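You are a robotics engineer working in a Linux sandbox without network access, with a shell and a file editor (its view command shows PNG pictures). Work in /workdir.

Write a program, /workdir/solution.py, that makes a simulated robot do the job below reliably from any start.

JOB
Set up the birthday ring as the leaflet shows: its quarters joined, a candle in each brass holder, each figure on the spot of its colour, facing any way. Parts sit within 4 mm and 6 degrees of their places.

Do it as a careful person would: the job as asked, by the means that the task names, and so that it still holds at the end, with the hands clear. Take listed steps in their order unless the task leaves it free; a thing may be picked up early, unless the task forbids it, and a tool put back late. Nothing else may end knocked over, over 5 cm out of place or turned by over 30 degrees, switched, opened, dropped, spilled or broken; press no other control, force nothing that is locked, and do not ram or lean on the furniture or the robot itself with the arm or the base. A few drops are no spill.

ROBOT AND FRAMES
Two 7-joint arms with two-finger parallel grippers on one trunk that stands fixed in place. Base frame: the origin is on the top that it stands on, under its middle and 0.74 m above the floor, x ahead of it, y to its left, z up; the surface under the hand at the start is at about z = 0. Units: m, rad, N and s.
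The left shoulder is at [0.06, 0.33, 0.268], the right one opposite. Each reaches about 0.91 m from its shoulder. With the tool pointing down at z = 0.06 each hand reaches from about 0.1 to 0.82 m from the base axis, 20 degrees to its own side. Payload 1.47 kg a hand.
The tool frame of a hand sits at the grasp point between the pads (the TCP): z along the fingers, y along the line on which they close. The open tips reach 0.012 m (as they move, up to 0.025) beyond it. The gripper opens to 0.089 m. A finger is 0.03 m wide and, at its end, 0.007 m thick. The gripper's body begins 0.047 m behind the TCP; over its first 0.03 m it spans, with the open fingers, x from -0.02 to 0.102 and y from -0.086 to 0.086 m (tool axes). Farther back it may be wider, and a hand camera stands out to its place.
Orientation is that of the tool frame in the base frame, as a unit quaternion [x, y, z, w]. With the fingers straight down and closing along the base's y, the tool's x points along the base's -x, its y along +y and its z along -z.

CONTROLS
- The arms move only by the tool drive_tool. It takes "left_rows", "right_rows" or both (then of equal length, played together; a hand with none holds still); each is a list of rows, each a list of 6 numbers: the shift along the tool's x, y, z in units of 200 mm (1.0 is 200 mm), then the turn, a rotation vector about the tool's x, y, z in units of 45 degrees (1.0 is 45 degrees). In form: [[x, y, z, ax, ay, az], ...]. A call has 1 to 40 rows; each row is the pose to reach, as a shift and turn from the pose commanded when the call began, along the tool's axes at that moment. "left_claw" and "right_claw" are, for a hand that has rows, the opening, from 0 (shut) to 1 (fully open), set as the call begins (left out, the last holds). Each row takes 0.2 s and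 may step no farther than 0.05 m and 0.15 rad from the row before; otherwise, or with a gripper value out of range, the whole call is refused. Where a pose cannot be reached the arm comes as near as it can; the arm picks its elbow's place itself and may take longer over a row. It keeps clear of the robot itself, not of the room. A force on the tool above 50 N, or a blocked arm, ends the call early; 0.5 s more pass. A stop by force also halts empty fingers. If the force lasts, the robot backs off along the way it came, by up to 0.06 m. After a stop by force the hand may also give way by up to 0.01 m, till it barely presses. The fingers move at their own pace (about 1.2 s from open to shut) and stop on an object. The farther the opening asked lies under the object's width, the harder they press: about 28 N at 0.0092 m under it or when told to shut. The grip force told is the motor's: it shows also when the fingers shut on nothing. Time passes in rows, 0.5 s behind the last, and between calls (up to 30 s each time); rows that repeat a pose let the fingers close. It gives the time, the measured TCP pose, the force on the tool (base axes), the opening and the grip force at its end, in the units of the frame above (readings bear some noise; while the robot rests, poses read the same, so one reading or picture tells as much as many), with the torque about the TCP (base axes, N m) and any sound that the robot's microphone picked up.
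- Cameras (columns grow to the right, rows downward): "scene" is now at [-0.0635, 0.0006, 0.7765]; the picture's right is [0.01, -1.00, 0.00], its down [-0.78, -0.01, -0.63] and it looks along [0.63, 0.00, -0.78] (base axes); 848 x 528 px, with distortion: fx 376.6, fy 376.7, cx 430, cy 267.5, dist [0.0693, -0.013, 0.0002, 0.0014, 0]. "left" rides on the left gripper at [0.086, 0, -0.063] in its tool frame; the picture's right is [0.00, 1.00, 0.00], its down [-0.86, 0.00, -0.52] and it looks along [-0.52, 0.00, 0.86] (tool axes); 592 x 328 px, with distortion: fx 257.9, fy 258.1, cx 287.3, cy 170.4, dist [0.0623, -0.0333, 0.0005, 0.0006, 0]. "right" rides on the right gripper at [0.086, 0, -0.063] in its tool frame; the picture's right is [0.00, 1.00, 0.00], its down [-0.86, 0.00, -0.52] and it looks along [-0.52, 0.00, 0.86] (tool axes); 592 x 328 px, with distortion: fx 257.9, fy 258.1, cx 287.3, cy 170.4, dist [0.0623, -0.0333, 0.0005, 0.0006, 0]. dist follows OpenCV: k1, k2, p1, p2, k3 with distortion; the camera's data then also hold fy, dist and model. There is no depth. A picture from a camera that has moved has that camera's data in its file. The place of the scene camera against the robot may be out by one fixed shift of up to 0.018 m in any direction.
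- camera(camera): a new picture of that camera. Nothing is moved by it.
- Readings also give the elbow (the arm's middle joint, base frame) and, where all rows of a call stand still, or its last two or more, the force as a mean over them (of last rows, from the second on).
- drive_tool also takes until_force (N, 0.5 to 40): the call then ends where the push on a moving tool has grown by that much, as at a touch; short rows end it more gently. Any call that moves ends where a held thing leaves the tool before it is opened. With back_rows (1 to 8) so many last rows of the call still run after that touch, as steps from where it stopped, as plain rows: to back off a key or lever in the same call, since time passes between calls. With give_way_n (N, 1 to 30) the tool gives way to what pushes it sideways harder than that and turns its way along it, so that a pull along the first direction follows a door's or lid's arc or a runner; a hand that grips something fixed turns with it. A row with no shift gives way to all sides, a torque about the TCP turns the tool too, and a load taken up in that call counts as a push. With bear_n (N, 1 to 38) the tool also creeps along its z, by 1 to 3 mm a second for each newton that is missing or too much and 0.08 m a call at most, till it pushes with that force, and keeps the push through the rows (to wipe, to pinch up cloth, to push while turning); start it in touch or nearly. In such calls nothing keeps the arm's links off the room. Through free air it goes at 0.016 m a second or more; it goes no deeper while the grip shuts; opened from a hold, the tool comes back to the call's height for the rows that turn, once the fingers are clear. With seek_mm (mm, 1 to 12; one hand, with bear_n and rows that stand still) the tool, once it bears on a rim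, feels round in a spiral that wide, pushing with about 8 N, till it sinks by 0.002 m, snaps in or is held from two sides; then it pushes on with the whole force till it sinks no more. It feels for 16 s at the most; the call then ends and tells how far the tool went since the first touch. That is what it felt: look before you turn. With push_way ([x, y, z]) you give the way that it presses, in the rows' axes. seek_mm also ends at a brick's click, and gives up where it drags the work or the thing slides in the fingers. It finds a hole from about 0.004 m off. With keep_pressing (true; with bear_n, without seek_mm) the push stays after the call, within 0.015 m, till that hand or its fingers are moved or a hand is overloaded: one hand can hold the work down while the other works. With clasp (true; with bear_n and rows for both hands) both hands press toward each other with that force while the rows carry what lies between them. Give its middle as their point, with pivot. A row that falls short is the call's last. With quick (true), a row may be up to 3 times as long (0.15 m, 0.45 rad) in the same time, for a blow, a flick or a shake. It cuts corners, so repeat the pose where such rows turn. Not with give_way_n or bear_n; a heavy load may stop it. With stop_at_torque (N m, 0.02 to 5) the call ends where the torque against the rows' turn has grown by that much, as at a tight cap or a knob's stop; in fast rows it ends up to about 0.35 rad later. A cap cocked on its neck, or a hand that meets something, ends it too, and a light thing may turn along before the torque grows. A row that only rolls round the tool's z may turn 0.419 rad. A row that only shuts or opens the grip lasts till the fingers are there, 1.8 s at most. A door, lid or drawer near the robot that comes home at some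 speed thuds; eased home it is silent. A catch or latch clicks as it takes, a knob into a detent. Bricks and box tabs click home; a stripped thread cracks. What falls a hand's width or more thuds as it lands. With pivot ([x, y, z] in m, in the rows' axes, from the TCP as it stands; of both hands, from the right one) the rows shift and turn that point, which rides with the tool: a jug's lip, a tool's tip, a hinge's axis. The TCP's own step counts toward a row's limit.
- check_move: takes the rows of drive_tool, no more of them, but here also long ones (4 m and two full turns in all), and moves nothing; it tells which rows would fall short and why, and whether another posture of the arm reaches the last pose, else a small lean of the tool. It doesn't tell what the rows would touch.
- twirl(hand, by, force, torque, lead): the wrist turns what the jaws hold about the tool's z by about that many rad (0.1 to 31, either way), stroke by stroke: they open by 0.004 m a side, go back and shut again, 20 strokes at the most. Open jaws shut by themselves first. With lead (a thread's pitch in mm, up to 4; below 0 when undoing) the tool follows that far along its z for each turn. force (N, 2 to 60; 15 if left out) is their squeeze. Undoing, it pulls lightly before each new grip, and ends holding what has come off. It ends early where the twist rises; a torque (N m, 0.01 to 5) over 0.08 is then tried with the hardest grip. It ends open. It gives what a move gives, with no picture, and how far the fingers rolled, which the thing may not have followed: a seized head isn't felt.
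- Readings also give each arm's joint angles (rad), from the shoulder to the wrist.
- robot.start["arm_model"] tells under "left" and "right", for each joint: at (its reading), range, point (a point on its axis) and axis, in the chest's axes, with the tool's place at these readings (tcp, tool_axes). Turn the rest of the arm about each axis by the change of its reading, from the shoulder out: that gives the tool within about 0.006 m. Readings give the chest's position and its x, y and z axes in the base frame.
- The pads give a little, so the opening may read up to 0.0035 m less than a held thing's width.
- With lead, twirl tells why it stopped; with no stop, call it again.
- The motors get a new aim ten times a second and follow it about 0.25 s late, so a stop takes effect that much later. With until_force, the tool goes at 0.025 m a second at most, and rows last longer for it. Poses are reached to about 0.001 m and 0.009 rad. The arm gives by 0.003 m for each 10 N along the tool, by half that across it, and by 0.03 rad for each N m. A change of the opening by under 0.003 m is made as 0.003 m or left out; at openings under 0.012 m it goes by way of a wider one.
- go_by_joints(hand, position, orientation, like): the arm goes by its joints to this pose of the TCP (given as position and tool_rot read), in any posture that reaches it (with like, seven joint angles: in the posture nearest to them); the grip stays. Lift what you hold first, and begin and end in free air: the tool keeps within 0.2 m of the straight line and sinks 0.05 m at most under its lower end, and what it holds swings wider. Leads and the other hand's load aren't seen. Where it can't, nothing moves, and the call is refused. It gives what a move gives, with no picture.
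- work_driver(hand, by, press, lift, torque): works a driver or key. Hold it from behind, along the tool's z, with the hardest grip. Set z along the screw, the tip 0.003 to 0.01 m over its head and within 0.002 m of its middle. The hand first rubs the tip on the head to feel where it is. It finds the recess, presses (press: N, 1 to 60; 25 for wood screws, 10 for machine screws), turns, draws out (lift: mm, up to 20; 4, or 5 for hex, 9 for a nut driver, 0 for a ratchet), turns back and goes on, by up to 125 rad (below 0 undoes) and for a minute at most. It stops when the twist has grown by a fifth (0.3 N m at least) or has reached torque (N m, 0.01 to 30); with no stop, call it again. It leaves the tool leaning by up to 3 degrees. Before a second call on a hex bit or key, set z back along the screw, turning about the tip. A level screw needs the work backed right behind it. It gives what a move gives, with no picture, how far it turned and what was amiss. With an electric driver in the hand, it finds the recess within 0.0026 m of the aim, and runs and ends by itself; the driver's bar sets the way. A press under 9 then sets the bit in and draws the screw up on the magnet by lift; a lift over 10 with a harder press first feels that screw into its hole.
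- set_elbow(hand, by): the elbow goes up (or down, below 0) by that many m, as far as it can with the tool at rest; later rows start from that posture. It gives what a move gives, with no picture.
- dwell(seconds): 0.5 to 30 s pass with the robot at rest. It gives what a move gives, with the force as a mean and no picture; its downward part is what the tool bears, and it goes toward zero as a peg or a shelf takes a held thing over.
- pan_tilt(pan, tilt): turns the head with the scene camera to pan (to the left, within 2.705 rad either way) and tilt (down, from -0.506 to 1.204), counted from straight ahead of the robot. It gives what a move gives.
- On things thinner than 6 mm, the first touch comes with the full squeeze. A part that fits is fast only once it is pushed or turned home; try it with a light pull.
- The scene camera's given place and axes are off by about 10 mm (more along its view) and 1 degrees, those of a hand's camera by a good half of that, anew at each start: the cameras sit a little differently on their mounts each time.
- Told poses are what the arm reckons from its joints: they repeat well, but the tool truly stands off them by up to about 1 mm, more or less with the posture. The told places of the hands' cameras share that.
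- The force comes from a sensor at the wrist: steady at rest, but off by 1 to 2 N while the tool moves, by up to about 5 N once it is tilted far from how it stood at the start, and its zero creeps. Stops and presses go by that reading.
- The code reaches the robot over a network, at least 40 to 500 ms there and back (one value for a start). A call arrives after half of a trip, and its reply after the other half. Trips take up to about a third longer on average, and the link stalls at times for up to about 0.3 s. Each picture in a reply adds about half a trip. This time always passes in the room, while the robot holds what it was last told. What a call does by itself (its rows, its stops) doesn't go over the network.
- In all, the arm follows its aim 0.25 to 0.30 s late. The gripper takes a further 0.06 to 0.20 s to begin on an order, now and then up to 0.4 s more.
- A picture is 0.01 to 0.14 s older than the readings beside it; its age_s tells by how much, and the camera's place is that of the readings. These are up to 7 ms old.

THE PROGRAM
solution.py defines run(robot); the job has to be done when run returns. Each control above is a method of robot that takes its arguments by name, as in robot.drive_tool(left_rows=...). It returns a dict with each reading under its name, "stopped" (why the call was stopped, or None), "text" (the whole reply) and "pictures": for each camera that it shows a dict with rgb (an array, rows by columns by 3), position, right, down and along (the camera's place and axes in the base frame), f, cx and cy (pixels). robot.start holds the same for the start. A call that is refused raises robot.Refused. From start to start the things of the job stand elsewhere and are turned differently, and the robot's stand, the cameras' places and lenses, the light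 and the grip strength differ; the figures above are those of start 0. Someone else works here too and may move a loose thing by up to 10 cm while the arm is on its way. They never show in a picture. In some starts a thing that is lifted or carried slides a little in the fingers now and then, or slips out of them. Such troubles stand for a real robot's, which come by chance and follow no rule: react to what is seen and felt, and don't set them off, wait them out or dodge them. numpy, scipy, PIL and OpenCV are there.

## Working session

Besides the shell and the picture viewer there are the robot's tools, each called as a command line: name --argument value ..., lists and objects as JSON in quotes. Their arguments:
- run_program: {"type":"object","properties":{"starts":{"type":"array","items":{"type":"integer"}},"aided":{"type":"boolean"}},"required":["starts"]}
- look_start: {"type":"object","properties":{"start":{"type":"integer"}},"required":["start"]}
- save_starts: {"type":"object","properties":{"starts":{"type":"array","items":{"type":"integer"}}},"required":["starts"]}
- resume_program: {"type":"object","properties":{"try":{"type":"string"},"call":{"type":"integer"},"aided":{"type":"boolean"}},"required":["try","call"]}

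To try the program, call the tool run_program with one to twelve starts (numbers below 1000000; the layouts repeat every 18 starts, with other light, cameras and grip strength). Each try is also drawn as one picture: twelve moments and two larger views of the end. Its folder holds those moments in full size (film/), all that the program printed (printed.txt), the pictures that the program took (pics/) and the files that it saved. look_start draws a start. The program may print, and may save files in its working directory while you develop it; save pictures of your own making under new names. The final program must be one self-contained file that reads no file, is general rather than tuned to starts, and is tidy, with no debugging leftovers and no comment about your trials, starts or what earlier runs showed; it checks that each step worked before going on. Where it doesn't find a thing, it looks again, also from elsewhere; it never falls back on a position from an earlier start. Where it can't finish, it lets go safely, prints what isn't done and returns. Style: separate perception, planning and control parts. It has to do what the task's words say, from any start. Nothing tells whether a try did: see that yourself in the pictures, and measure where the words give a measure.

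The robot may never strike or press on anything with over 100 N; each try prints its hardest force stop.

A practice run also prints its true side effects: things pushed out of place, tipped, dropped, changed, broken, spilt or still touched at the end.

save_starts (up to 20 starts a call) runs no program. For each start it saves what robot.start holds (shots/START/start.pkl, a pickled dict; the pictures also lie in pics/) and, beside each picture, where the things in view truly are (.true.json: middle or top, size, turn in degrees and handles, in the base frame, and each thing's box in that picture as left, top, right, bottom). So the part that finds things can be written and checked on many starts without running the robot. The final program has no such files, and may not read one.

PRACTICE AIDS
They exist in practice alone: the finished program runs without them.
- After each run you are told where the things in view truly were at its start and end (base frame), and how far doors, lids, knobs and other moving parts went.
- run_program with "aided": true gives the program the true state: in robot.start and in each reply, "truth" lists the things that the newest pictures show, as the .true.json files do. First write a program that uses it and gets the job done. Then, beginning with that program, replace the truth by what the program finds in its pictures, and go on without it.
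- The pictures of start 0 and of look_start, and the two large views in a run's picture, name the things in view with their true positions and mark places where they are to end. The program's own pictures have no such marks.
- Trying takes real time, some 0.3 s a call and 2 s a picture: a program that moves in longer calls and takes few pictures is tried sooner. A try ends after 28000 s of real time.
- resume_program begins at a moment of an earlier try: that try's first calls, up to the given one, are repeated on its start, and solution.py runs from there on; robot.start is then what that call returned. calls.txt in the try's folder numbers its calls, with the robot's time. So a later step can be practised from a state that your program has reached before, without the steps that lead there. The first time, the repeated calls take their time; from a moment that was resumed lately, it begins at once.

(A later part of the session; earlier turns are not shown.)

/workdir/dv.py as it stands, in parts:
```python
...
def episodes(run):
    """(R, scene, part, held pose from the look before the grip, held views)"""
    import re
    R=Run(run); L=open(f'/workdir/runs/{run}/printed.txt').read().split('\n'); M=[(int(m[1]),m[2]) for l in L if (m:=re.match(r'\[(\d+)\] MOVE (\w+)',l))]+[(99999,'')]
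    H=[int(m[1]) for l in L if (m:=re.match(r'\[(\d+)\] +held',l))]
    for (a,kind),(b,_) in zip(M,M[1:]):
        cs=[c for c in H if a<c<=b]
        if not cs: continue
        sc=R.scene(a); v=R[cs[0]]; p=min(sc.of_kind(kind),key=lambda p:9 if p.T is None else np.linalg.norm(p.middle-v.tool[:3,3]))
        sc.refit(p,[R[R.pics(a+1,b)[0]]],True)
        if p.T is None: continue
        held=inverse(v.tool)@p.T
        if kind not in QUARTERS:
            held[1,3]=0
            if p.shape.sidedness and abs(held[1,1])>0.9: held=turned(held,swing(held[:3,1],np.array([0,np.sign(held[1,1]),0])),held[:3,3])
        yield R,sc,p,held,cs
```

run_program --starts '[19,22,23,24,28,31]'

```text
start 19: the program ran to its end; ended at 1118 s after 447 calls; force stops 0; side effects: none; picture: runs/013_start19/film.png
truly, at the start (base frame, m): blue ring quarter middle [0.452, -0.045, 0.01], turned 170.0 degrees; green ring quarter middle [0.594, -0.271, 0.019], turned 101.0 degrees; yellow ring quarter middle [0.38, -0.249, 0.019], turned 92.0 degrees; red ring quarter middle [0.477, -0.246, 0.019], turned 92.0 degrees; brass candle holder middle [0.637, 0.153, 0.015], turned -154.0 degrees; beeswax candle middle [0.399, 0.192, 0.05], turned 90.0 degrees; brass candle holder middle [0.666, 0.328, 0.015], turned -11.0 degrees; beeswax candle middle [0.399, 0.254, 0.05], turned 90.0 degrees; brass candle holder middle [0.621, 0.316, 0.021], turned 90.0 degrees; beeswax candle middle [0.399, 0.316, 0.05], turned 90.0 degrees; brass candle holder middle [0.621, 0.378, 0.021], turned 90.0 degrees; beeswax candle middle [0.399, 0.378, 0.05], turned 90.0 degrees; wooden number four middle [0.473, 0.254, 0.042], turned 90.0 degrees; wooden sailing boat middle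 [0.532, 0.094, 0.009], turned 11.0 degrees; wooden fish middle [0.473, 0.378, 0.032], turned 90.0 degrees; wooden lighthouse middle [0.547, 0.316, 0.044], turned 90.0 degrees
truly, at the end (base frame, m): blue ring quarter middle [0.543, 0.063, 0.01], turned -60.0 degrees; green ring quarter middle [0.507, -0.07, 0.01], turned -150.0 degrees; yellow ring quarter middle [0.374, -0.034, 0.01], turned 120.0 degrees; red ring quarter middle [0.41, 0.1, 0.01], turned 30.0 degrees; brass candle holder middle [0.554, 0.069, 0.022], turned -98.0 degrees; beeswax candle middle [0.513, -0.082, 0.067], turned 62.0 degrees; brass candle holder middle [0.404, 0.11, 0.022], turned -69.0 degrees; beeswax candle middle [0.364, -0.04, 0.067], turned 58.0 degrees; brass candle holder middle [0.513, -0.082, 0.022], turned 50.0 degrees; beeswax candle middle [0.554, 0.069, 0.067], turned 66.0 degrees; brass candle holder middle [0.364, -0.04, 0.022], turned 82.0 degrees; beeswax candle middle [0.404, 0.11, 0.067], turned 59.0 degrees; wooden number four middle [0.403, -0.08, 0.043], turned 135.0 degrees; wooden sailing boat middle [0.553, -0.041, 0.043], turned -31.0 degrees; wooden fish middle [0.458, -0.096, 0.033], turned 135.0 degrees; wooden lighthouse middle [0.513, 0.109, 0.045], turned 150.0 degrees
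 (0.5 1.0)
[417]     refit holder (-0.3 -0.1 0.0)(-0.2 -0.1 0.6) 0.68
[417]     refit candle (0.3 1.1 -0.0)(0.1 -0.3 0.7) 0.82
[417]     misfit (0.7 -0.0 0.5)
[417] MOVE candle l c0.0 (g0.0 p0.0 r0.0) w12 [0.398 0.191 0.072] az-24 lean0 -> [ 0.512 -0.082  0.088] az-47 lean0 FINAL t=1045
[419]     refit candle (0.4 0.4 -0.0)(-0.1 -0.2 3.8) 0.87
[423]     held (-1.3 -0.7 -0.0)(-0.4 0.3 0.1) 0.82
[427]     held (-0.5 -0.4 -0.0)(-0.3 0.4 0.0) 0.72
[427]     refit holder (0.0 0.2 -0.0)(0.0 -0.0 -2.6) 0.90
[429]     press give_way_n (0.5 0.6 -16.3) 0.4deg F(0.2 -0.5 4.3)
[429]     lower 0.8 of 14 gap 0.012 off (0.7 0.8)
[432]     refit holder (-0.1 -0.1 0.0)(-0.1 0.0 1.4) 0.84
[432]     refit candle (0.5 -0.2 -0.0)(-0.4 -0.2 -1.0) 0.75
[432]     misfit (1.7 -0.0 0.5)
[432] INSPECT
[439]     elbow -44 -> -44 1.2s (0.0 -0.1 0.1)(0.0 -0.0 -0.0)
[442]     elbow -55 -> -32 1.5s (-0.1 0.3 0.3)(0.1 -0.1 0.0)
[445]     refit blue (-0.2 0.3 -0.7)(0.5 -0.4 0.1) 0.91
[445]     refit red (-0.0 -0.0 0.5)(0.3 0.1 0.2) 0.92
[445]     refit green (-0.2 -0.2 0.1)(-0.6 0.1 0.1) 0.89
[445]     refit yellow (-0.2 -0.0 0.3)(0.1 -0.2 -0.1) 0.74
[445]     refit star (0.7 -0.0 1.3)(-0.1 0.1 0.3) 0.78
[445]     refit boat (-0.0 -0.1 1.5)(0.4 0.5 0.5) 0.76
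[445]     refit tree (0.9 1.2 1.8)(-0.7 0.2 0.1) 0.82
[445]     refit lighthouse (0.8 0.1 1.6)(-0.1 0.5 0.1) 0.74
[445]     refit house (-0.1 -0.2 0.8)(-0.4 0.6 0.4) 0.80
[445]     refit four (0.9 -0.6 0.8)(-1.3 -0.4 0.8) 0.81
[445]     refit heart (0.2 0.9 1.3)(-0.5 0.0 0.6) 0.83
[445]     refit fish (-0.8 0.3 0.3)(0.8 0.2 0.0) 0.85
[445]     refit holder (1.5 -0.1 1.6)(0.0 -2.6 5.1) 0.79
[445]     refit holder (0.2 0.0 1.3)(1.4 1.8 2.2) 0.82
[445]     refit holder (0.9 -1.1 1.2)(-1.9 -1.3 11.0) 0.86
[445]     refit holder (0.1 -0.0 1.3)(-0.2 3.1 -3.3) 0.62
[445]     refit candle (-2.0 -0.5 -0.4)(-0.6 -2.9 -13.2) 0.75
[445]     refit candle (0.8 0.4 -0.3)(-1.2 3.6 2.0) 0.81
[445]     refit candle (-2.0 1.5 -0.7)(-1.9 -0.9 -20.7) 0.81
[445]     refit candle (0.2 -1.0 -0.5)(2.2 2.0 11.5) 0.80
[445]     ring blue(0.6 0.0 0.6) red(0.8 0.3 0.3) gree(0.6 0.1 0.6) yell(0.8 0.4 0.3) star(0.3 1.4 0.2) boat(1.1 1.5 0.6) tree(0.5 1.8 0.3) ligh(0.5 1.6 0.2) hous(0.7 0.9 0.5) four(0.2 0.9 1.3) hear(0.3 1.4 0.2) fish(0.2 0.3 0.4) hold(1.7 1.6 2.9) hold(0.9 1.2 2.5) hold(1.7 1.2 2.8) hold(0.6 1.2 3.0) cand(0.7 -0.5 0.1) cand(0.9 -0.4 0.2) cand(0.4 -0.8 0.2) cand(0.5 -0.5 0.3)
The birthday ring is set up.
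448 calls, 130 pictures, 1589s real, cpu 64s

start 22: the program ran to its end; ended at 1052 s after 471 calls; force stops 0; side effects: none; picture: runs/013_start22/film.png
truly, at the start (base frame, m): blue ring quarter middle [0.479, -0.006, 0.01], turned -156.0 degrees; green ring quarter middle [0.678, -0.167, 0.019], turned 104.0 degrees; yellow ring quarter middle [0.457, -0.282, 0.019], turned 92.0 degrees; red ring quarter middle [0.554, -0.279, 0.019], turned 92.0 degrees; brass candle holder middle [0.671, 0.192, 0.021], turned 90.0 degrees; beeswax candle middle [0.449, 0.192, 0.05], turned 90.0 degrees; brass candle holder middle [0.671, 0.254, 0.021], turned 90.0 degrees; beeswax candle middle [0.449, 0.254, 0.05], turned 90.0 degrees; brass candle holder middle [0.671, 0.316, 0.021], turned 90.0 degrees; beeswax candle middle [0.449, 0.316, 0.05], turned 90.0 degrees; brass candle holder middle [0.665, 0.432, 0.01], turned -177.0 degrees; beeswax candle middle [0.449, 0.378, 0.05], turned 90.0 degrees; wooden number four middle [0.523, 0.254, 0.042], turned 90.0 degrees; wooden sailing boat middle [0.597, 0.192, 0.042], turned 90.0 degrees; wooden fish middle [0.523, 0.378, 0.032], turned 90.0 degrees; wooden lighthouse middle [0.597, 0.316, 0.044], turned 90.0 degrees
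truly, at the end (base frame, m): blue ring quarter middle [0.576, 0.02, 0.01], turned -74.0 degrees; green ring quarter middle [0.508, -0.101, 0.01], turned -165.0 degrees; yellow ring quarter middle [0.387, -0.033, 0.01], turned 106.0 degrees; red ring quarter middle [0.455, 0.088, 0.01], turned 15.0 degrees; brass candle holder middle [0.511, -0.114, 0.022], turned 55.0 degrees; beeswax candle middle [0.512, -0.114, 0.067], turned 68.0 degrees; brass candle holder middle [0.451, 0.1, 0.022], turned 30.0 degrees; beeswax candle middle [0.588, 0.023, 0.067], turned 71.0 degrees; brass candle holder middle [0.588, 0.023, 0.022], turned 97.0 degrees; beeswax candle middle [0.451, 0.1, 0.067], turned 67.0 degrees; brass candle holder middle [0.665, 0.432, 0.01], turned -177.0 degrees; beeswax candle middle [0.449, 0.377, 0.05], turned 90.0 degrees; wooden number four middle [0.405, -0.085, 0.043], turned 136.0 degrees; wooden sailing boat middle [0.56, -0.084, 0.043], turned 136.0 degrees; wooden fish middle [0.455, -0.114, 0.033], turned 135.0 degrees; wooden lighthouse middle [0.559, 0.072, 0.045], turned 151.0 degrees
 give_way_n (-0.0 -0.1 -16.6) 0.1deg F(-0.9 1.7 5.9)
[437]     lower 1.0 of 14 gap 0.012 off (0.9 -1.0)
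[440]     refit holder (0.0 0.1 0.0)(-0.1 0.0 0.9) 0.82
[440]     refit candle (0.5 -1.4 -0.0)(0.4 -0.2 3.2) 0.80
[440]     misfit (2.2 -0.0 0.2)
[440] MOVE candle l c0.0 (g0.0 p0.0 r0.0) w12 [0.449 0.316 0.072] az1 lean0 -> [0.452 0.101 0.088] az-26 lean0 FINAL t=982
[442]     refit candle (0.1 0.2 0.0)(0.1 0.1 -3.7) 0.89
[446]     held (-0.2 0.6 0.0)(0.7 0.1 -0.0) 0.79
[450]     held (-0.0 0.2 -4.1)(0.0 -0.3 0.0) 0.79
[450]     refit holder (-0.3 -0.2 -0.0)(-0.0 0.0 -0.2) 0.86
[452]     press give_way_n (1.2 -0.1 -13.4) 0.5deg F(-0.4 0.9 5.0)
[452]     lower 3.1 of 14 gap 0.012 off (1.8 -0.0)
[455]     refit holder (-0.8 -0.1 0.0)(-0.0 -0.1 -2.6) 0.74
[455]     refit candle (-0.4 0.4 -0.0)(-0.3 -0.2 1.6) 0.85
[455]     misfit (1.2 -0.0 0.4)
[455] INSPECT
[460]     elbow -41 -> -41 1.0s (-0.1 0.0 0.3)(-0.0 -0.1 -0.0)
[463]     elbow -59 -> -39 1.2s (-0.2 -0.1 -0.8)(0.1 0.0 -0.1)
[466]     elbow -50 -> -11 1.5s (0.2 0.0 0.3)(0.0 0.0 0.0)
[469]     refit blue (0.0 -0.0 -2.0)(0.4 -0.6 -0.2) 0.91
[469]     refit red (0.4 0.0 -0.3)(0.2 0.1 -0.2) 0.91
[469]     refit green (-0.5 -0.7 -1.1)(0.2 0.2 -0.1) 0.89
[469]     refit yellow (-0.2 0.3 -0.2)(0.1 0.2 -0.5) 0.78
[469]     refit star (0.9 -0.3 1.9)(0.2 0.3 0.2) 0.79
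[469]     refit boat (0.0 0.6 1.9)(-0.5 -0.1 0.6) 0.78
[469]     refit tree (0.5 0.1 1.8)(-0.4 1.1 1.9) 0.85
[469]     refit lighthouse (0.7 -0.0 1.8)(0.2 1.0 -0.6) 0.72
[469]     refit house (0.1 0.2 1.1)(-0.0 -0.1 -0.1) 0.79
[469]     refit four (0.3 -0.4 1.0)(-1.3 -1.1 1.8) 0.83
[469]     refit heart (1.3 -0.5 1.8)(-0.2 -0.3 -0.3) 0.82
[469]     refit fish (-1.3 1.4 1.1)(-0.4 -0.3 0.6) 0.83
[469]     refit holder (1.0 -0.6 1.2)(-1.8 -1.2 1.6) 0.87
[469]     refit holder (0.6 -0.2 1.3)(0.4 0.4 -6.4) 0.84
[469]     refit holder (1.0 -0.2 1.6)(-1.1 -0.2 -4.0) 0.81
[469]     refit candle (-0.1 -0.3 -0.1)(0.9 0.8 -8.8) 0.80
[469]     refit candle (-0.6 0.3 -0.3)(1.4 1.4 3.5) 0.79
[469]     refit candle (-1.5 1.1 -0.3)(-0.7 -0.5 8.8) 0.79
[469]     ring blue(1.5 0.0 0.7) red(0.8 0.1 0.2) gree(1.5 0.2 0.3) yell(0.8 0.4 0.3) star(0.7 1.9 0.6) boat(0.1 2.0 0.3) tree(0.1 1.8 0.3) ligh(0.3 1.8 0.4) hous(0.7 1.1 0.2) four(1.0 1.1 1.4) hear(0.8 1.9 0.3) fish(0.7 1.1 0.1) hold(1.1 1.2 1.8) hold(1.0 1.3 0.8) hold(0.1 1.5 1.1) cand(0.3 -0.1 0.2) cand(0.3 -0.3 0.4) cand(0.4 -0.3 0.2)
Not in place: holder, candle.
472 calls, 143 pictures, 1468s real, cpu 105s

start 23: the program ran to its end; ended at 1053 s after 465 calls; force stops 0; side effects: none; picture: runs/013_start23/film.png
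truly, at the start (base frame, m): blue ring quarter middle [0.474, 0.0, 0.01], turned 3.0 degrees; green ring quarter middle [0.68, -0.323, 0.019], turned -86.0 degrees; yellow ring quarter middle [0.477, -0.288, 0.019], turned 91.0 degrees; red ring quarter middle [0.574, -0.287, 0.019], turned 91.0 degrees; brass candle holder middle [0.716, 0.379, 0.015], turned 73.0 degrees; beeswax candle middle [0.449, 0.192, 0.05], turned 90.0 degrees; brass candle holder middle [0.419, 0.414, 0.015], turned 63.0 degrees; beeswax candle middle [0.449, 0.254, 0.05], turned 90.0 degrees; brass candle holder middle [0.484, 0.154, 0.015], turned -76.0 degrees; beeswax candle middle [0.449, 0.316, 0.05], turned 90.0 degrees; brass candle holder middle [0.671, 0.378, 0.021], turned 90.0 degrees; beeswax candle middle [0.449, 0.378, 0.05], turned 90.0 degrees; wooden number four middle [0.523, 0.254, 0.042], turned 90.0 degrees; wooden sailing boat middle [0.597, 0.192, 0.042], turned 90.0 degrees; wooden fish middle [0.523, 0.378, 0.032], turned 90.0 degrees; wooden lighthouse middle [0.597, 0.316, 0.044], turned 90.0 degrees
truly, at the end (base frame, m): blue ring quarter middle [0.584, 0.014, 0.01], turned -77.0 degrees; green ring quarter middle [0.512, -0.104, 0.01], turned -166.0 degrees; yellow ring quarter middle [0.394, -0.032, 0.01], turned 103.0 degrees; red ring quarter middle [0.467, 0.086, 0.01], turned 13.0 degrees; brass candle holder middle [0.596, 0.017, 0.022], turned 35.0 degrees; beeswax candle middle [0.383, -0.035, 0.067], turned 55.0 degrees; brass candle holder middle [0.464, 0.098, 0.022], turned 50.0 degrees; beeswax candle middle [0.596, 0.017, 0.067], turned 70.0 degrees; brass candle holder middle [0.383, -0.035, 0.022], turned -114.0 degrees; beeswax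 candle middle [0.515, -0.117, 0.067], turned 59.0 degrees; brass candle holder middle [0.515, -0.116, 0.022], turned 24.0 degrees; beeswax candle middle [0.465, 0.098, 0.067], turned 56.0 degrees; wooden number four middle [0.41, -0.085, 0.043], turned 133.0 degrees; wooden sailing boat middle [0.564, -0.089, 0.043], turned 134.0 degrees; wooden fish middle [0.458, -0.115, 0.033], turned 133.0 degrees; wooden lighthouse middle [0.57, 0.067, 0.045], turned 148.0 degrees
) 0.87
[434]     press give_way_n (0.9 -0.2 -14.7) 0.3deg F(0.1 -0.2 5.5)
[434]     lower 1.9 of 14 gap 0.012 off (0.4 -0.0)
[437]     refit holder (-0.2 -0.2 0.0)(-0.0 -0.1 1.8) 0.75
[437]     refit candle (0.4 -0.1 -0.0)(0.1 -0.1 -0.0) 0.80
[437]     misfit (1.0 -0.0 0.3)
[437] MOVE candle l c0.0 (g0.0 p0.0 r0.0) w12 [0.448 0.316 0.071] az-5 lean0 -> [ 0.514 -0.116  0.088] az-37 lean0 FINAL t=989
[439]     refit candle (1.1 -0.4 -0.0)(-0.0 -0.1 -1.0) 0.87
[443]     held (-0.0 -0.3 -0.0)(0.2 0.0 0.0) 0.77
[447]     held (-1.5 -0.6 -0.0)(-0.8 -0.2 0.0) 0.77
[447]     refit holder (-0.2 -0.2 -0.0)(0.0 0.1 5.2) 0.88
[449]     press give_way_n (-0.5 0.4 -17.5) 0.1deg F(0.6 0.3 4.1)
[449]     lower -0.1 of 14 gap 0.012 off (0.2 0.8)
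[452]     refit holder (0.1 -0.1 -0.0)(-0.1 0.0 -6.4) 0.79
[452]     refit candle (1.0 -0.0 -0.0)(-0.1 -0.4 1.0) 0.78
[452]     misfit (1.2 -0.0 0.3)
[452] INSPECT
[463]     refit blue (0.1 0.2 -0.2)(0.4 -0.5 0.0) 0.91
[463]     refit red (-0.0 -1.2 0.8)(0.4 -0.0 0.1) 0.91
[463]     refit green (-0.0 -0.4 -0.4)(0.4 0.3 0.1) 0.89
[463]     refit yellow (-0.2 -0.1 0.1)(0.2 -0.1 0.1) 0.73
[463]     refit star (0.9 -0.4 1.7)(-0.3 -0.2 0.2) 0.77
[463]     refit boat (0.2 0.3 1.7)(-0.5 -0.3 0.3) 0.77
[463]     refit tree (1.0 -0.2 1.5)(-0.3 0.7 0.5) 0.81
[463]     refit lighthouse (0.6 0.1 1.7)(0.1 0.9 -0.5) 0.71
[463]     refit house (0.3 -0.1 1.0)(-0.3 0.4 0.3) 0.80
[463]     refit four (0.7 -0.7 1.0)(-1.1 -0.8 0.9) 0.82
[463]     refit heart (1.0 -0.4 1.5)(-0.4 -0.3 -0.4) 0.81
[463]     refit fish (-0.7 0.8 0.9)(-0.4 -0.2 0.3) 0.84
[463]     refit holder (0.5 -0.6 -1.3)(0.4 7.9 5.4) 0.57
[463]     refit holder (1.2 -0.3 1.6)(-0.7 -1.5 -14.6) 0.79
[463]     refit holder (0.6 -0.3 1.4)(-0.1 0.3 5.1) 0.85
[463]     refit holder (0.8 -0.5 1.3)(-1.8 -1.1 -5.3) 0.88
[463]     refit candle (0.7 -0.2 -0.5)(1.1 2.7 -4.2) 0.80
[463]     refit candle (-5.8 -0.0 2.2)(-0.3 -8.1 0.0) 0.75
[463]     refit candle (-0.8 0.7 -0.7)(0.1 -0.2 10.6) 0.79
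[463]     refit candle (0.4 -0.7 -0.1)(1.5 1.0 -5.9) 0.80
[463]     ring blue(0.9 0.1 0.6) red(1.0 -0.0 0.3) gree(0.9 0.1 0.5) yell(1.0 0.6 0.3) star(0.3 1.8 0.2) boat(0.1 1.8 0.2) tree(0.5 1.6 0.2) ligh(0.4 1.7 0.3) hous(0.6 1.1 0.2) four(0.8 1.0 1.1) hear(0.8 1.6 0.2) fish(0.8 0.9 0.0) hold(1.7 -1.2 7.9) hold(0.3 1.6 2.0) hold(0.5 1.4 0.5) hold(1.4 1.3 1.6) cand(0.8 -0.5 0.5) cand(0.8 1.7 0.3) cand(0.7 -0.7 0.3) cand(0.5 -0.1 0.1)
The birthday ring is set up.
466 calls, 141 pictures, 1607s real, cpu 73s

start 24: the program ran to its end; ended at 989 s after 439 calls; force stops 0; side effects: none; picture: runs/013_start24/film.png
truly, at the start (base frame, m): blue ring quarter middle [0.429, -0.02, 0.01], turned -104.0 degrees; green ring quarter middle [0.696, -0.157, 0.019], turned 79.0 degrees; yellow ring quarter middle [0.462, -0.275, 0.019], turned 90.0 degrees; red ring quarter middle [0.646, -0.345, 0.019], turned -164.0 degrees; brass candle holder middle [0.671, 0.192, 0.021], turned 90.0 degrees; beeswax candle middle [0.449, 0.192, 0.05], turned 90.0 degrees; brass candle holder middle [0.641, 0.139, 0.01], turned 173.0 degrees; beeswax candle middle [0.449, 0.254, 0.05], turned 90.0 degrees; brass candle holder middle [0.711, 0.381, 0.015], turned -139.0 degrees; beeswax candle middle [0.449, 0.316, 0.05], turned 90.0 degrees; brass candle holder middle [0.715, 0.193, 0.015], turned 70.0 degrees; beeswax candle middle [0.449, 0.378, 0.05], turned 90.0 degrees; wooden number four middle [0.523, 0.254, 0.042], turned 90.0 degrees; wooden sailing boat middle [0.471, 0.11, 0.009], turned 1.0 degrees; wooden fish middle [0.523, 0.378, 0.032], turned 90.0 degrees; wooden lighthouse middle [0.597, 0.316, 0.044], turned 90.0 degrees
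truly, at the end (base frame, m): blue ring quarter middle [0.584, 0.003, 0.01], turned -90.0 degrees; green ring quarter middle [0.487, -0.095, 0.01], turned -180.0 degrees; yellow ring quarter middle [0.389, 0.003, 0.01], turned 90.0 degrees; red ring quarter middle [0.486, 0.1, 0.01], turned 0.0 degrees; brass candle holder middle [0.377, 0.003, 0.022], turned 98.0 degrees; beeswax candle middle [0.487, 0.112, 0.067], turned 80.0 degrees; brass candle holder middle [0.487, -0.108, 0.022], turned -126.0 degrees; beeswax candle middle [0.597, 0.003, 0.067], turned 71.0 degrees; brass candle holder middle [0.487, 0.112, 0.022], turned -170.0 degrees; beeswax candle middle [0.487, -0.108, 0.067], turned 43.0 degrees; brass candle holder middle [0.597, 0.003, 0.022], turned 82.0 degrees; beeswax candle middle [0.377, 0.003, 0.067], turned 51.0 degrees; wooden number four middle [0.391, -0.052, 0.043], turned 136.0 degrees; wooden sailing boat middle [0.542, -0.092, 0.043], turned 31.0 degrees; wooden fish middle [0.431, -0.093, 0.033], turned 135.0 degrees; wooden lighthouse middle [0.582, 0.058, 0.045], turned 150.0 degrees
2) 0.87
[407]     misfit (382.6 -14.8 0.3)
[407] MOVE candle l c0.1 (g0.0 p0.0 r0.0) w12 [0.454 0.376 0.072] az-0 lean0 -> [0.376 0.002 0.087] az-40 lean0 FINAL t=919
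[409]     refit candle (0.4 -0.2 -0.0)(-0.1 -0.4 -0.9) 0.87
[413]     held (-0.7 0.8 -0.0)(0.4 0.1 -0.1) 0.79
[417]     held (-1.9 -0.1 -0.0)(0.0 -0.4 0.1) 0.68
[417]     refit holder (-0.1 0.2 -0.0)(0.0 0.0 -2.1) 0.70
[419]     press give_way_n (0.2 0.0 -15.3) 0.2deg F(0.0 0.7 5.1)
[419]     lower 1.8 of 14 gap 0.012 off (0.7 -0.5)
[422]     refit holder (0.6 -0.5 -0.0)(-0.0 -0.1 1.2) 0.49
[422]     refit candle (-1.4 0.9 0.0)(0.2 0.1 1.8) 0.68
[422]     misfit (1.0 0.0 0.1)
[422] INSPECT
[427]     elbow -40 -> -40 1.0s (-0.4 0.1 -0.5)(-0.0 -0.1 0.0)
[430]     elbow -62 -> -45 1.2s (-0.1 0.3 0.1)(-0.0 0.0 -0.1)
[433]     elbow -57 -> -37 1.3s (0.0 0.3 -0.2)(0.1 0.1 -0.2)
[436]     elbow -39 -> -39 1.0s (0.2 0.1 0.0)(0.0 0.0 0.0)
[437]     refit blue (0.4 0.4 -0.2)(0.2 -0.7 -0.1) 0.91
[437]     refit red (-0.0 -0.1 0.5)(0.4 0.1 -0.0) 0.91
[437]     refit green (0.2 0.2 0.7)(-0.4 0.5 0.0) 0.89
[437]     refit yellow (0.1 0.2 0.6)(0.0 0.0 0.0) 0.72
[437]     refit star (0.7 -0.3 1.6)(-0.4 -0.1 0.7) 0.74
[437]     refit boat (-0.0 0.1 1.5)(0.2 -0.5 -0.2) 0.77
[437]     refit tree (0.9 -0.4 1.6)(0.1 0.6 0.3) 0.81
[437]     refit lighthouse (0.8 0.0 1.4)(-0.1 0.5 -0.3) 0.68
[437]     refit house (-0.1 -0.6 1.0)(-0.4 0.9 0.2) 0.77
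[437]     refit four (0.8 -0.8 0.8)(-1.3 -0.6 0.7) 0.82
[437]     refit heart (0.9 -0.5 1.4)(-0.7 -0.3 -0.0) 0.78
[437]     refit fish (0.4 -0.3 0.6)(0.6 -0.6 0.3) 0.82
[437]     refit holder (0.9 -0.1 2.1)(1.5 -0.2 0.7) 0.77
[437]     refit holder (-0.2 -0.7 1.0)(-0.8 1.0 -2.0) 0.87
[437]     refit holder (-0.5 0.4 -2.5)(2.7 6.5 5.7) 0.56
[437]     refit holder (0.3 0.0 1.4)(0.4 0.8 -0.4) 0.80
[437]     refit candle (0.5 1.0 -0.9)(-1.9 1.5 -4.7) 0.81
[437]     refit candle (-0.5 0.7 -1.1)(-0.6 -1.4 -6.7) 0.79
[437]     refit candle (-0.7 -0.7 -0.8)(1.1 -1.4 -1.7) 0.77
[437]     refit candle (-3.9 1.1 3.1)(-2.5 -7.1 -2.7) 0.70
[437]     ring blue(0.7 -0.1 0.7) red(0.7 0.2 0.3) gree(0.7 0.3 0.6) yell(0.7 0.4 0.4) star(0.5 1.7 0.0) boat(0.6 1.5 0.2) tree(0.4 1.7 0.2) ligh(0.6 1.4 0.2) hous(0.7 1.1 1.0) four(0.9 0.8 1.2) hear(0.9 1.5 0.4) fish(0.1 0.7 0.4) hold(0.7 2.1 1.7) hold(0.9 0.9 1.9) hold(1.8 -2.5 7.1) hold(0.5 1.5 1.1) cand(0.5 -0.9 0.3) cand(0.5 -1.1 0.6) cand(0.6 -0.8 0.2) cand(1.1 2.9 0.5)
The birthday ring is set up.
440 calls, 130 pictures, 1426s real, cpu 63s

start 28: the program ran to its end; ended at 1480 s after 625 calls; force stops 0; side effects: none; picture: runs/013_start28/film.png
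truly, at the start (base frame, m): blue ring quarter middle [0.446, -0.057, 0.01], turned 177.0 degrees; green ring quarter middle [0.695, -0.249, 0.019], turned -54.0 degrees; yellow ring quarter middle [0.442, -0.243, 0.019], turned -79.0 degrees; red ring quarter middle [0.554, -0.289, 0.019], turned 90.0 degrees; brass candle holder middle [0.679, 0.134, 0.01], turned -3.0 degrees; beeswax candle middle [0.449, 0.192, 0.05], turned 90.0 degrees; brass candle holder middle [0.671, 0.254, 0.021], turned 90.0 degrees; beeswax candle middle [0.449, 0.254, 0.05], turned 90.0 degrees; brass candle holder middle [0.638, 0.415, 0.015], turned 102.0 degrees; beeswax candle middle [0.449, 0.316, 0.05], turned 90.0 degrees; brass candle holder middle [0.57, 0.433, 0.01], turned -137.0 degrees; beeswax candle middle [0.449, 0.378, 0.05], turned 90.0 degrees; wooden number four middle [0.523, 0.254, 0.042], turned 90.0 degrees; wooden sailing boat middle [0.597, 0.192, 0.042], turned 90.0 degrees; wooden fish middle [0.523, 0.378, 0.032], turned 90.0 degrees; wooden lighthouse middle [0.597, 0.316, 0.044], turned 90.0 degrees
truly, at the end (base frame, m): blue ring quarter middle [0.565, -0.007, 0.01], turned -91.0 degrees; green ring quarter middle [0.465, -0.105, 0.01], turned 180.0 degrees; yellow ring quarter middle [0.369, -0.007, 0.01], turned 89.0 degrees; red ring quarter middle [0.468, 0.091, 0.01], turned 0.0 degrees; brass candle holder middle [0.465, -0.118, 0.022], turned 125.0 degrees; beeswax candle middle [0.469, 0.103, 0.067], turned 76.0 degrees; brass candle holder middle [0.577, -0.008, 0.022], turned 75.0 degrees; beeswax candle middle [0.357, -0.008, 0.067], turned 52.0 degrees; brass candle holder middle [0.357, -0.007, 0.022], turned -25.0 degrees;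 beeswax candle middle [0.465, -0.118, 0.067], turned 30.0 degrees; brass candle holder middle [0.469, 0.103, 0.022], turned -172.0 degrees; beeswax candle middle [0.577, -0.008, 0.067], turned 48.0 degrees; wooden number four middle [0.371, -0.062, 0.043], turned 134.0 degrees; wooden sailing boat middle [0.52, -0.103, 0.043], turned 134.0 degrees; wooden fish middle [0.41, -0.102, 0.033], turned 135.0 degrees; wooden lighthouse middle [0.563, 0.048, 0.045], turned 149.0 degrees
| stops so far: 1
[611]     !! hardest press of base, trunk or arm so far: 52 N | stops so far: 1
[612]     refit holder (0.2 -0.5 -0.0)(-0.1 0.1 3.0) 0.81
[612]     refit candle (0.4 -0.4 -0.0)(-0.5 -0.2 1.7) 0.81
[612]     misfit (0.9 0.0 0.3)
[612] INSPECT
[613]     !! hardest press of base, trunk or arm so far: 52 N | stops so far: 1
[614]     !! hardest press of base, trunk or arm so far: 52 N | stops so far: 1
[616]     !! hardest press of base, trunk or arm so far: 52 N | stops so far: 1
[618]     !! hardest press of base, trunk or arm so far: 52 N | stops so far: 1
[620]     !! hardest press of base, trunk or arm so far: 52 N | stops so far: 1
[622]     !! hardest press of base, trunk or arm so far: 52 N | stops so far: 1
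[623]     refit blue (-0.3 -0.3 0.6)(0.2 -0.5 -0.0) 0.91
[623]     refit red (-0.2 -1.6 1.4)(0.3 -0.1 0.1) 0.92
[623]     refit green (-0.3 -0.1 0.7)(-0.0 0.4 0.1) 0.90
[623]     refit yellow (-0.1 -0.2 1.2)(0.0 0.1 0.1) 0.75
[623]     refit star (1.0 -0.4 1.6)(-0.4 0.0 0.5) 0.77
[623]     refit boat (0.0 -0.0 1.5)(-0.2 -0.3 -0.5) 0.80
[623]     refit tree (1.0 -0.5 1.7)(-0.1 0.4 0.3) 0.85
[623]     refit lighthouse (0.5 -0.1 1.5)(0.3 1.2 -0.2) 0.74
[623]     refit house (-0.0 -0.2 1.2)(0.1 0.9 0.4) 0.81
[623]     refit four (0.7 -0.6 0.9)(-1.1 -0.5 0.1) 0.83
[623]     refit heart (1.3 -0.6 1.6)(-0.5 -0.4 -0.0) 0.82
[623]     refit fish (0.3 -0.0 0.8)(-0.3 -0.1 0.6) 0.85
[623]     refit holder (-0.1 -0.6 0.9)(-1.2 1.3 -3.7) 0.90
[623]     refit holder (0.4 -0.0 1.7)(1.9 0.7 -6.1) 0.80
[623]     refit holder (0.5 -0.5 -1.4)(0.1 2.4 -4.1) 0.60
[623]     refit holder (0.8 -0.0 1.3)(0.5 -2.1 1.8) 0.84
[623]     refit candle (-1.8 -0.1 2.0)(-0.3 -2.3 5.8) 0.73
[623]     refit candle (0.9 0.5 -0.4)(-0.7 2.4 -6.9) 0.80
[623]     refit candle (-0.2 1.0 -0.7)(-2.1 0.1 6.7) 0.81
[623]     refit candle (-1.0 -0.6 -0.1)(1.3 -1.6 -0.5) 0.77
[623]     ring blue(1.3 -0.1 0.5) red(0.7 0.1 0.3) gree(1.3 0.2 0.6) yell(0.7 0.6 0.1) star(0.2 1.6 0.2) boat(0.7 1.6 0.3) tree(0.4 1.8 0.1) ligh(1.3 1.6 0.7) hous(1.2 1.2 1.0) four(0.5 0.9 1.0) hear(1.0 1.7 0.4) fish(0.2 0.9 0.5) hold(1.3 0.9 2.1) hold(0.5 1.6 2.0) hold(0.7 -1.5 2.6) hold(1.2 1.2 2.1) cand(0.3 2.0 0.1) cand(0.3 -0.4 0.2) cand(0.4 -0.7 0.1) cand(0.4 -0.1 0.3)
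[624]     !! hardest press of base, trunk or arm so far: 52 N | stops so far: 1
[625]     !! hardest press of base, trunk or arm so far: 52 N | stops so far: 1
The birthday ring is set up.
626 calls, 178 pictures, 2105s real, cpu 108s

start 31: the program ran to its end; ended at 1059 s after 467 calls; force stops 0; side effects: none; picture: runs/013_start31/film.png
truly, at the start (base frame, m): blue ring quarter middle [0.481, 0.034, 0.01], turned -178.0 degrees; green ring quarter middle [0.663, -0.248, 0.019], turned 80.0 degrees; yellow ring quarter middle [0.471, -0.216, 0.019], turned 80.0 degrees; red ring quarter middle [0.567, -0.232, 0.019], turned 80.0 degrees; brass candle holder middle [0.663, 0.073, 0.015], turned -126.0 degrees; beeswax candle middle [0.449, 0.192, 0.05], turned 90.0 degrees; brass candle holder middle [0.671, 0.254, 0.021], turned 90.0 degrees; beeswax candle middle [0.449, 0.254, 0.05], turned 90.0 degrees; brass candle holder middle [0.671, 0.316, 0.021], turned 90.0 degrees; beeswax candle middle [0.449, 0.316, 0.05], turned 90.0 degrees; brass candle holder middle [0.711, 0.27, 0.015], turned 171.0 degrees; beeswax candle middle [0.449, 0.378, 0.05], turned 90.0 degrees; wooden number four middle [0.523, 0.254, 0.042], turned 90.0 degrees; wooden sailing boat middle [0.405, 0.418, 0.036], turned 179.0 degrees; wooden fish middle [0.523, 0.378, 0.032], turned 90.0 degrees; wooden lighthouse middle [0.716, 0.39, 0.038], turned 26.0 degrees
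truly, at the end (base frame, m): blue ring quarter middle [0.601, 0.098, 0.01], turned -45.0 degrees; green ring quarter middle [0.6, -0.04, 0.01], turned -136.0 degrees; yellow ring quarter middle [0.462, -0.039, 0.01], turned 135.0 degrees; red ring quarter middle [0.462, 0.099, 0.01], turned 45.0 degrees; brass candle holder middle [0.609, -0.049, 0.022], turned -144.0 degrees; beeswax candle middle [0.453, -0.048, 0.067], turned 68.0 degrees; brass candle holder middle [0.61, 0.106, 0.022], turned 138.0 degrees; beeswax candle middle [0.454, 0.107, 0.067], turned 71.0 degrees; brass candle holder middle [0.453, -0.048, 0.022], turned 110.0 degrees; beeswax candle middle [0.61, 0.106, 0.067], turned 59.0 degrees; brass candle holder middle [0.454, 0.107, 0.022], turned 145.0 degrees; beeswax candle middle [0.609, -0.048, 0.067], turned 49.0 degrees; wooden number four middle [0.502, -0.076, 0.043], turned 135.0 degrees; wooden sailing boat middle [0.638, 0.001, 0.043], turned -16.0 degrees; wooden fish middle [0.559, -0.076, 0.033], turned 134.0 degrees; wooden lighthouse middle [0.561, 0.136, 0.045], turned -15.0 degrees
 0.64
[436]     refit candle (0.8 -0.7 -0.0)(-0.1 -1.3 0.3) 0.76
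[436]     misfit (1.8 -0.0 0.7)
[436] MOVE candle l c0.2 (g0.0 p0.0 r0.0) w12 [0.673 0.317 0.073] az0 lean0 -> [ 0.608 -0.048  0.088] az-29 lean0 FINAL t=987
[438]     refit candle (0.1 -0.1 -0.0)(-0.3 0.2 -0.9) 0.87
[442]     held (0.0 0.0 0.0)(-1.0 -0.1 0.0) 0.79
[446]     held (-0.5 0.1 -0.0)(0.3 -0.1 -0.0) 0.75
[446]     refit holder (-0.1 0.0 -0.0)(-0.1 0.1 2.2) 0.84
[448]     press give_way_n (0.5 0.2 -13.9) 0.4deg F(-0.2 -0.2 5.2)
[448]     lower 2.9 of 14 gap 0.0115 off (0.6 -0.7)
[451]     refit holder (-0.5 0.3 0.0)(0.1 -0.2 0.2) 0.83
[451]     refit candle (0.5 -0.4 -0.0)(0.1 -0.8 0.0) 0.80
[451]     misfit (1.9 -0.0 0.8)
[451] INSPECT
[458]     elbow -45 -> -23 1.2s (0.0 -0.1 -0.0)(-0.0 -0.0 -0.1)
[461]     elbow -41 -> -41 1.0s (0.1 -0.0 -0.2)(0.0 0.0 -0.2)
[464]     elbow -56 -> -32 1.2s (0.3 -0.1 0.3)(-0.0 0.0 -0.1)
[465]     refit blue (0.0 -0.1 0.9)(0.4 -0.1 -0.1) 0.90
[465]     refit red (-0.7 0.3 0.1)(0.1 0.2 0.0) 0.90
[465]     refit green (0.3 -0.1 1.2)(-0.2 -0.2 -0.1) 0.87
[465]     refit yellow (0.6 0.4 1.3)(-0.1 -0.1 0.1) 0.70
[465]     refit star (0.7 -0.8 1.4)(-0.5 -0.0 0.2) 0.74
[465]     refit boat (0.3 1.1 1.4)(0.2 0.2 -0.2) 0.74
[465]     refit tree (0.7 -0.5 1.3)(-0.4 0.2 -0.3) 0.82
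[465]     refit lighthouse (0.9 0.3 1.0)(-0.2 0.0 -2.1) 0.69
[465]     refit house (0.2 -0.1 0.8)(-0.5 0.7 0.1) 0.81
[465]     refit four (0.7 -0.9 0.4)(-1.2 -0.6 0.8) 0.79
[465]     refit heart (0.9 -0.3 1.2)(0.2 -0.2 -0.4) 0.82
[465]     refit fish (-0.4 0.5 1.0)(0.1 0.5 0.2) 0.84
[465]     refit holder (0.9 -0.3 1.7)(0.4 -2.4 0.2) 0.80
[465]     refit holder (1.1 -1.0 1.6)(-2.5 -0.9 -3.5) 0.85
[465]     refit holder (0.3 0.0 1.6)(-0.1 0.6 -5.5) 0.78
[465]     refit holder (-0.0 -0.7 -2.9)(-2.9 2.6 -6.2) 0.54
[465]     refit candle (-1.8 -2.3 3.3)(2.7 -2.6 4.6) 0.75
[465]     refit candle (0.9 0.9 -1.6)(-0.6 1.8 9.0) 0.85
[465]     refit candle (-0.7 0.6 -1.1)(-0.1 0.3 9.1) 0.80
[465]     refit candle (-0.4 -0.9 -0.7)(2.8 1.9 -0.3) 0.79
[465]     ring blue(0.4 0.0 0.4) red(0.6 0.1 0.2) gree(0.5 -0.0 0.3) yell(0.6 0.6 0.2) star(0.7 1.4 0.5) boat(0.5 1.5 0.3) tree(0.7 1.3 0.0) ligh(0.8 1.1 0.1) hous(0.5 1.0 0.8) four(0.6 0.4 1.3) hear(0.4 1.2 0.1) fish(0.2 1.1 0.3) hold(1.5 1.7 2.2) hold(1.2 1.6 2.8) hold(0.4 1.6 0.4) hold(1.7 -2.9 3.7) cand(0.6 3.3 0.4) cand(0.5 -1.6 0.6) cand(0.7 -1.1 0.1) cand(1.0 -0.8 0.2)
The birthday ring is set up.
468 calls, 136 pictures, 1577s real, cpu 68s
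```

```bash
cd /workdir && cat > sm.py <<'EOF'
"""python sm.py RUNPREFIX... : condensed logs"""
import sys,glob,re,os
for d in sorted(x for a in sys.argv[1:] for x in glob.glob(f'/workdir/runs/{a}*')):
    print('==',os.path.basename(d)); f=d+'/log.txt' if os.path.exists(d+'/log.txt') else d+'/printed.txt'; last=''; move=''; seen=set()
    for l in open(f):
        l=re.sub(r'  +',' ',l.rstrip()).replace('[ ','[').replace(' ]',']')
        if 'MOVE' in l:
            move=l
            if 'FINAL' not in l or re.search(r'lean[3-9]\d',l): print(l); move=''
            continue
        if '!!' in l:
            l=re.sub(r'(\| )?hardest press of base.*','',l) if 'hardest' in seen else l
            if 'hardest' in l: seen.add('hardest')
            if l.rstrip().endswith('!!') or ('a touch' in l and 'leant' not in l and '-v' not in sys.argv): continue
        m=re.search(r'lower (\S+) of (\d+)',l)
        if any(k in l for k in('Trouble','!!','FIND','gone','LOST','INSPECT','None','Not in','Cannot','Traceback','Error','calls,','seek')) or (m and (float(m[1])>4 or float(m[1])<-3)):
            if move: print(move); move=''
            print('   ',l[:230])
EOF
python sm.py 013_start19 013_start22 013_start23 013_start24 013_start31
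```

```text
== 013_start19
    [56] FIND 17 views 98s leaflet:0.69 lighthouse:0.71
[56] MOVE boat l c6.6 (g2.4 p0.7 r0.0) w40 [0.531 0.094 0.029] az-80 lean44 -> [0.623 0.09 0.033] az-30 lean50 tilt0 t=106
[75] MOVE heart l c7.1 (g2.9 p0.1 r0.0) w38 [0.448 0.091 0.029] az67 lean46 -> [0.614 -0.039 0.056] az105 lean50 tilt0 t=183
[147] MOVE yellow r c0.6 (g0.0 p0.2 r0.1) w50 [0.367 -0.25 0.036] az92 lean0 -> [0.362 -0.04 0.026] az120 lean0 FINAL t=358
    [160] lower 20.0 of 20 gap 0.0512 off (-0.3 1.9)
[260] MOVE tree l c2.4 (g0.6 p0.7 r0.0) w12 [0.552 0.409 0.052] az-37 lean20 -> [0.569 -0. 0.058] az-90 lean20 FINAL t=638
    [266] held None
    Trouble: the fingers did not close on the tree as they should.
[277] MOVE tree l c2.0 (g0.0 p0.2 r0.0) w12 [0.547 0.414 0.055] az-38 lean30 -> [0.573 0.018 0.061] az45 lean30 FINAL t=679
[417] MOVE candle l c0.0 (g0.0 p0.0 r0.0) w12 [0.398 0.191 0.072] az-24 lean0 -> [0.512 -0.082 0.088] az-47 lean0 FINAL t=1045
    [432] INSPECT
    448 calls, 130 pictures, 1589s real, cpu 64s
== 013_start22
    [56] FIND 17 views 98s leaflet:0.61 peg board:0.71 lighthouse:0.65
[56] MOVE holder l c4.9 (g0.0 p1.2 r0.0) w21 [0.664 0.439 0.031] az88 lean5 -> [0.587 0.1 0.031] az-0 lean3 tilt77 t=92
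    Trouble: there is no free way for the left hand.
[67] MOVE holder l c4.9 (g0.0 p1.2 r0.0) w21 [0.664 0.439 0.031] az88 lean5 -> [0.587 0.1 0.031] az-0 lean3 tilt77 t=143
    Trouble: there is no free way for the left hand.
[78] MOVE holder l c4.9 (g0.0 p1.2 r0.0) w21 [0.664 0.439 0.031] az88 lean5 -> [0.587 0.1 0.031] az-0 lean3 tilt77 t=168
    Trouble: there is no free way for the left hand.
[91] MOVE holder l c4.9 (g0.0 p1.2 r0.0) w21 [0.664 0.439 0.031] az88 lean5 -> [0.587 0.1 0.031] az-0 lean3 tilt77 t=195
    Trouble: there is no free way for the left hand.
[105] MOVE holder l c4.9 (g0.0 p1.2 r0.0) w21 [0.664 0.439 0.031] az88 lean5 -> [0.587 0.1 0.031] az-0 lean3 tilt77 t=223
    Trouble: there is no free way for the left hand.
[120] MOVE holder l c4.9 (g0.0 p1.2 r0.0) w21 [0.664 0.439 0.031] az88 lean5 -> [0.587 0.1 0.031] az-0 lean3 tilt77 t=254
    Trouble: there is no free way for the left hand.
[133] MOVE holder l c4.9 (g0.0 p1.2 r0.0) w21 [0.664 0.439 0.031] az88 lean5 -> [0.587 0.1 0.031] az-0 lean3 tilt77 t=280
    Trouble: there is no free way for the left hand.
[147] MOVE holder l c4.9 (g0.0 p1.2 r0.0) w21 [0.664 0.439 0.031] az88 lean5 -> [0.587 0.1 0.031] az-0 lean3 tilt77 t=308
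    Trouble: there is no free way for the left hand.
[161] MOVE holder l c4.9 (g0.0 p1.2 r0.0) w21 [0.664 0.439 0.031] az88 lean5 -> [0.587 0.1 0.031] az-0 lean3 tilt77 t=335
    Trouble: there is no free way for the left hand.
[440] MOVE candle l c0.0 (g0.0 p0.0 r0.0) w12 [0.449 0.316 0.072] az1 lean0 -> [0.452 0.101 0.088] az-26 lean0 FINAL t=982
    [455] INSPECT
    Not in place: holder, candle.
    472 calls, 143 pictures, 1468s real, cpu 105s
== 013_start23
    [56] FIND 17 views 100s leaflet:0.67 lighthouse:0.72
[137] MOVE holder l c2.4 (g0.6 p0.1 r0.8) w21 [0.725 0.38 0.042] az6 lean1 -> [0.601 0.015 0.049] az-31 lean0 FINAL t=294
    [141] !! the left upper arm leant on something, up to 7 N
    [142] !! the left upper arm leant on something, up to 8 N
    Trouble: the fingers met something beside the holder.
[182] MOVE candle l c0.9 (g0.0 p0.1 r0.0) w12 [0.448 0.379 0.072] az3 lean0 -> [0.671 0.316 0.073] az-0 lean0 tilt0 t=402
[197] MOVE holder l c2.7 (g0.0 p1.5 r0.1) w21 [0.422 0.409 0.039] az-55 lean21 -> [0.461 0.094 0.046] az-61 lean20 FINAL t=439
    [211] lower 11.9 of 14 gap 0.0207 off (-3.7 0.4)
    [216] !! stopped in row 2 (left hand): it sank and bears again, or is held from two sides; the commanded pose is now the measured one
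    [216] press seek_mm (-1.1 -0.9 -7.0) 0.7deg F(-0.1 0.5 0.9)
    [216] lower 5.0 of 14 gap 0.0207 off (-4.8 -1.3)
    [222] lower 11.6 of 14 gap 0.0207 off (-4.0 0.3)
    [227] !! stopped in row 2 (left hand): it sank and bears again, or is held from two sides; the commanded pose is now the measured one
    [227] press seek_mm (-1.7 0.3 -7.3) 1.4deg F(0.1 0.7 0.9)
    [227] lower 4.5 of 14 gap 0.0207 off (-6.1 -0.4)
    [233] lower 11.1 of 14 gap 0.0207 off (-3.7 0.3)
    [238] !! stopped in row 2 (left hand): it sank and bears again, or is held from two sides; the commanded pose is now the measured one
    [238] press seek_mm (-3.3 -1.9 -6.2) 0.5deg F(0.2 0.6 0.9)
    [238] lower 5.0 of 14 gap 0.0207 off (-6.5 -2.2)
    Trouble: the holder does not go in.
    [245] lower -3.4 of 0 gap 0.0207 off (1.0 0.9)
[437] MOVE candle l c0.0 (g0.0 p0.0 r0.0) w12 [0.448 0.316 0.071] az-5 lean0 -> [0.514 -0.116 0.088] az-37 lean0 FINAL t=989
    [452] INSPECT
    466 calls, 141 pictures, 1607s real, cpu 73s
== 013_start24
    [56] FIND 17 views 93s leaflet:0.69 lighthouse:0.71
[56] MOVE holder l c3.1 (g0.0 p0.1 r0.0) w21 [0.639 0.125 0.03] az-101 lean16 -> [0.624 0.096 0.032] az15 lean60 tilt0 t=93
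[74] MOVE boat l c6.7 (g2.4 p0.1 r0.0) w40 [0.472 0.109 0.029] az90 lean45 -> [0.58 -0.201 0.042] az90 lean50 tilt0 t=167
[146] MOVE yellow r c0.5 (g0.0 p0.1 r0.1) w50 [0.451 -0.277 0.036] az90 lean1 -> [0.378 0.002 0.026] az90 lean0 FINAL t=327
    [159] lower 20.1 of 20 gap 0.0511 off (1.2 0.8)
[407] MOVE candle l c0.1 (g0.0 p0.0 r0.0) w12 [0.454 0.376 0.072] az-0 lean0 -> [0.376 0.002 0.087] az-40 lean0 FINAL t=919
    [422] INSPECT
    440 calls, 130 pictures, 1426s real, cpu 63s
== 013_start31
    [56] FIND 17 views 99s leaflet:0.68
[56] MOVE holder l c0.3 (g0.0 p0.0 r0.0) w21 [0.663 0.074 0.042] az-28 lean1 -> [0.38 0.12 0.041] az-30 lean0 tilt0 t=96
[126] MOVE yellow r c0.6 (g0.0 p0.2 r0.1) w50 [0.459 -0.213 0.036] az80 lean0 -> [0.451 -0.048 0.027] az135 lean0 FINAL t=283
    [139] lower 19.1 of 20 gap 0.0511 off (0.1 0.7)
    [144] !! stopped in row 2 (right hand): it sank and bears again, or is held from two sides; the commanded pose is now the measured one
    [144] press seek_mm (1.8 -0.2 -6.9) 2.7deg F(0.1 0.3 0.9)
    [144] lower 12.6 of 20 gap 0.0511 off (1.9 -0.5)
    [150] lower 19.0 of 20 gap 0.0511 off (0.6 -0.8)
    [155] !! stopped in row 2 (right hand): it sank and bears again, or is held from two sides; the commanded pose is now the measured one
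    [155] press seek_mm (1.0 -0.4 -6.6) 3.6deg F(0.2 0.5 1.1)
    [155] lower 12.4 of 20 gap 0.0511 off (1.6 -0.9)
    [162] lower 4.3 of 20 gap 0.0511 off (0.6 -0.2)
[170] MOVE yellow r c1.0 (g0.0 p0.5 r0.1) w50 [0.452 -0.048 0.03] az-45 lean4 -> [0.453 -0.049 0.027] az-45 lean0 FINAL t=356
    [184] lower 17.2 of 20 gap 0.0511 off (1.0 0.3)
    [189] !! stopped in row 2 (right hand): it sank and bears again, or is held from two sides; the commanded pose is now the measured one
    [189] press seek_mm (-0.4 -1.0 -18.0) 1.4deg F(0.4 -0.1 0.4)
[298] MOVE candle l c0.6 (g0.0 p0.2 r0.0) w12 [0.449 0.379 0.072] az13 lean0 -> [0.671 0.316 0.073] az0 lean0 tilt0 t=655
[436] MOVE candle l c0.2 (g0.0 p0.0 r0.0) w12 [0.673 0.317 0.073] az0 lean0 -> [0.608 -0.048 0.088] az-29 lean0 FINAL t=987
    [451] INSPECT
    468 calls, 136 pictures, 1577s real, cpu 68s
```

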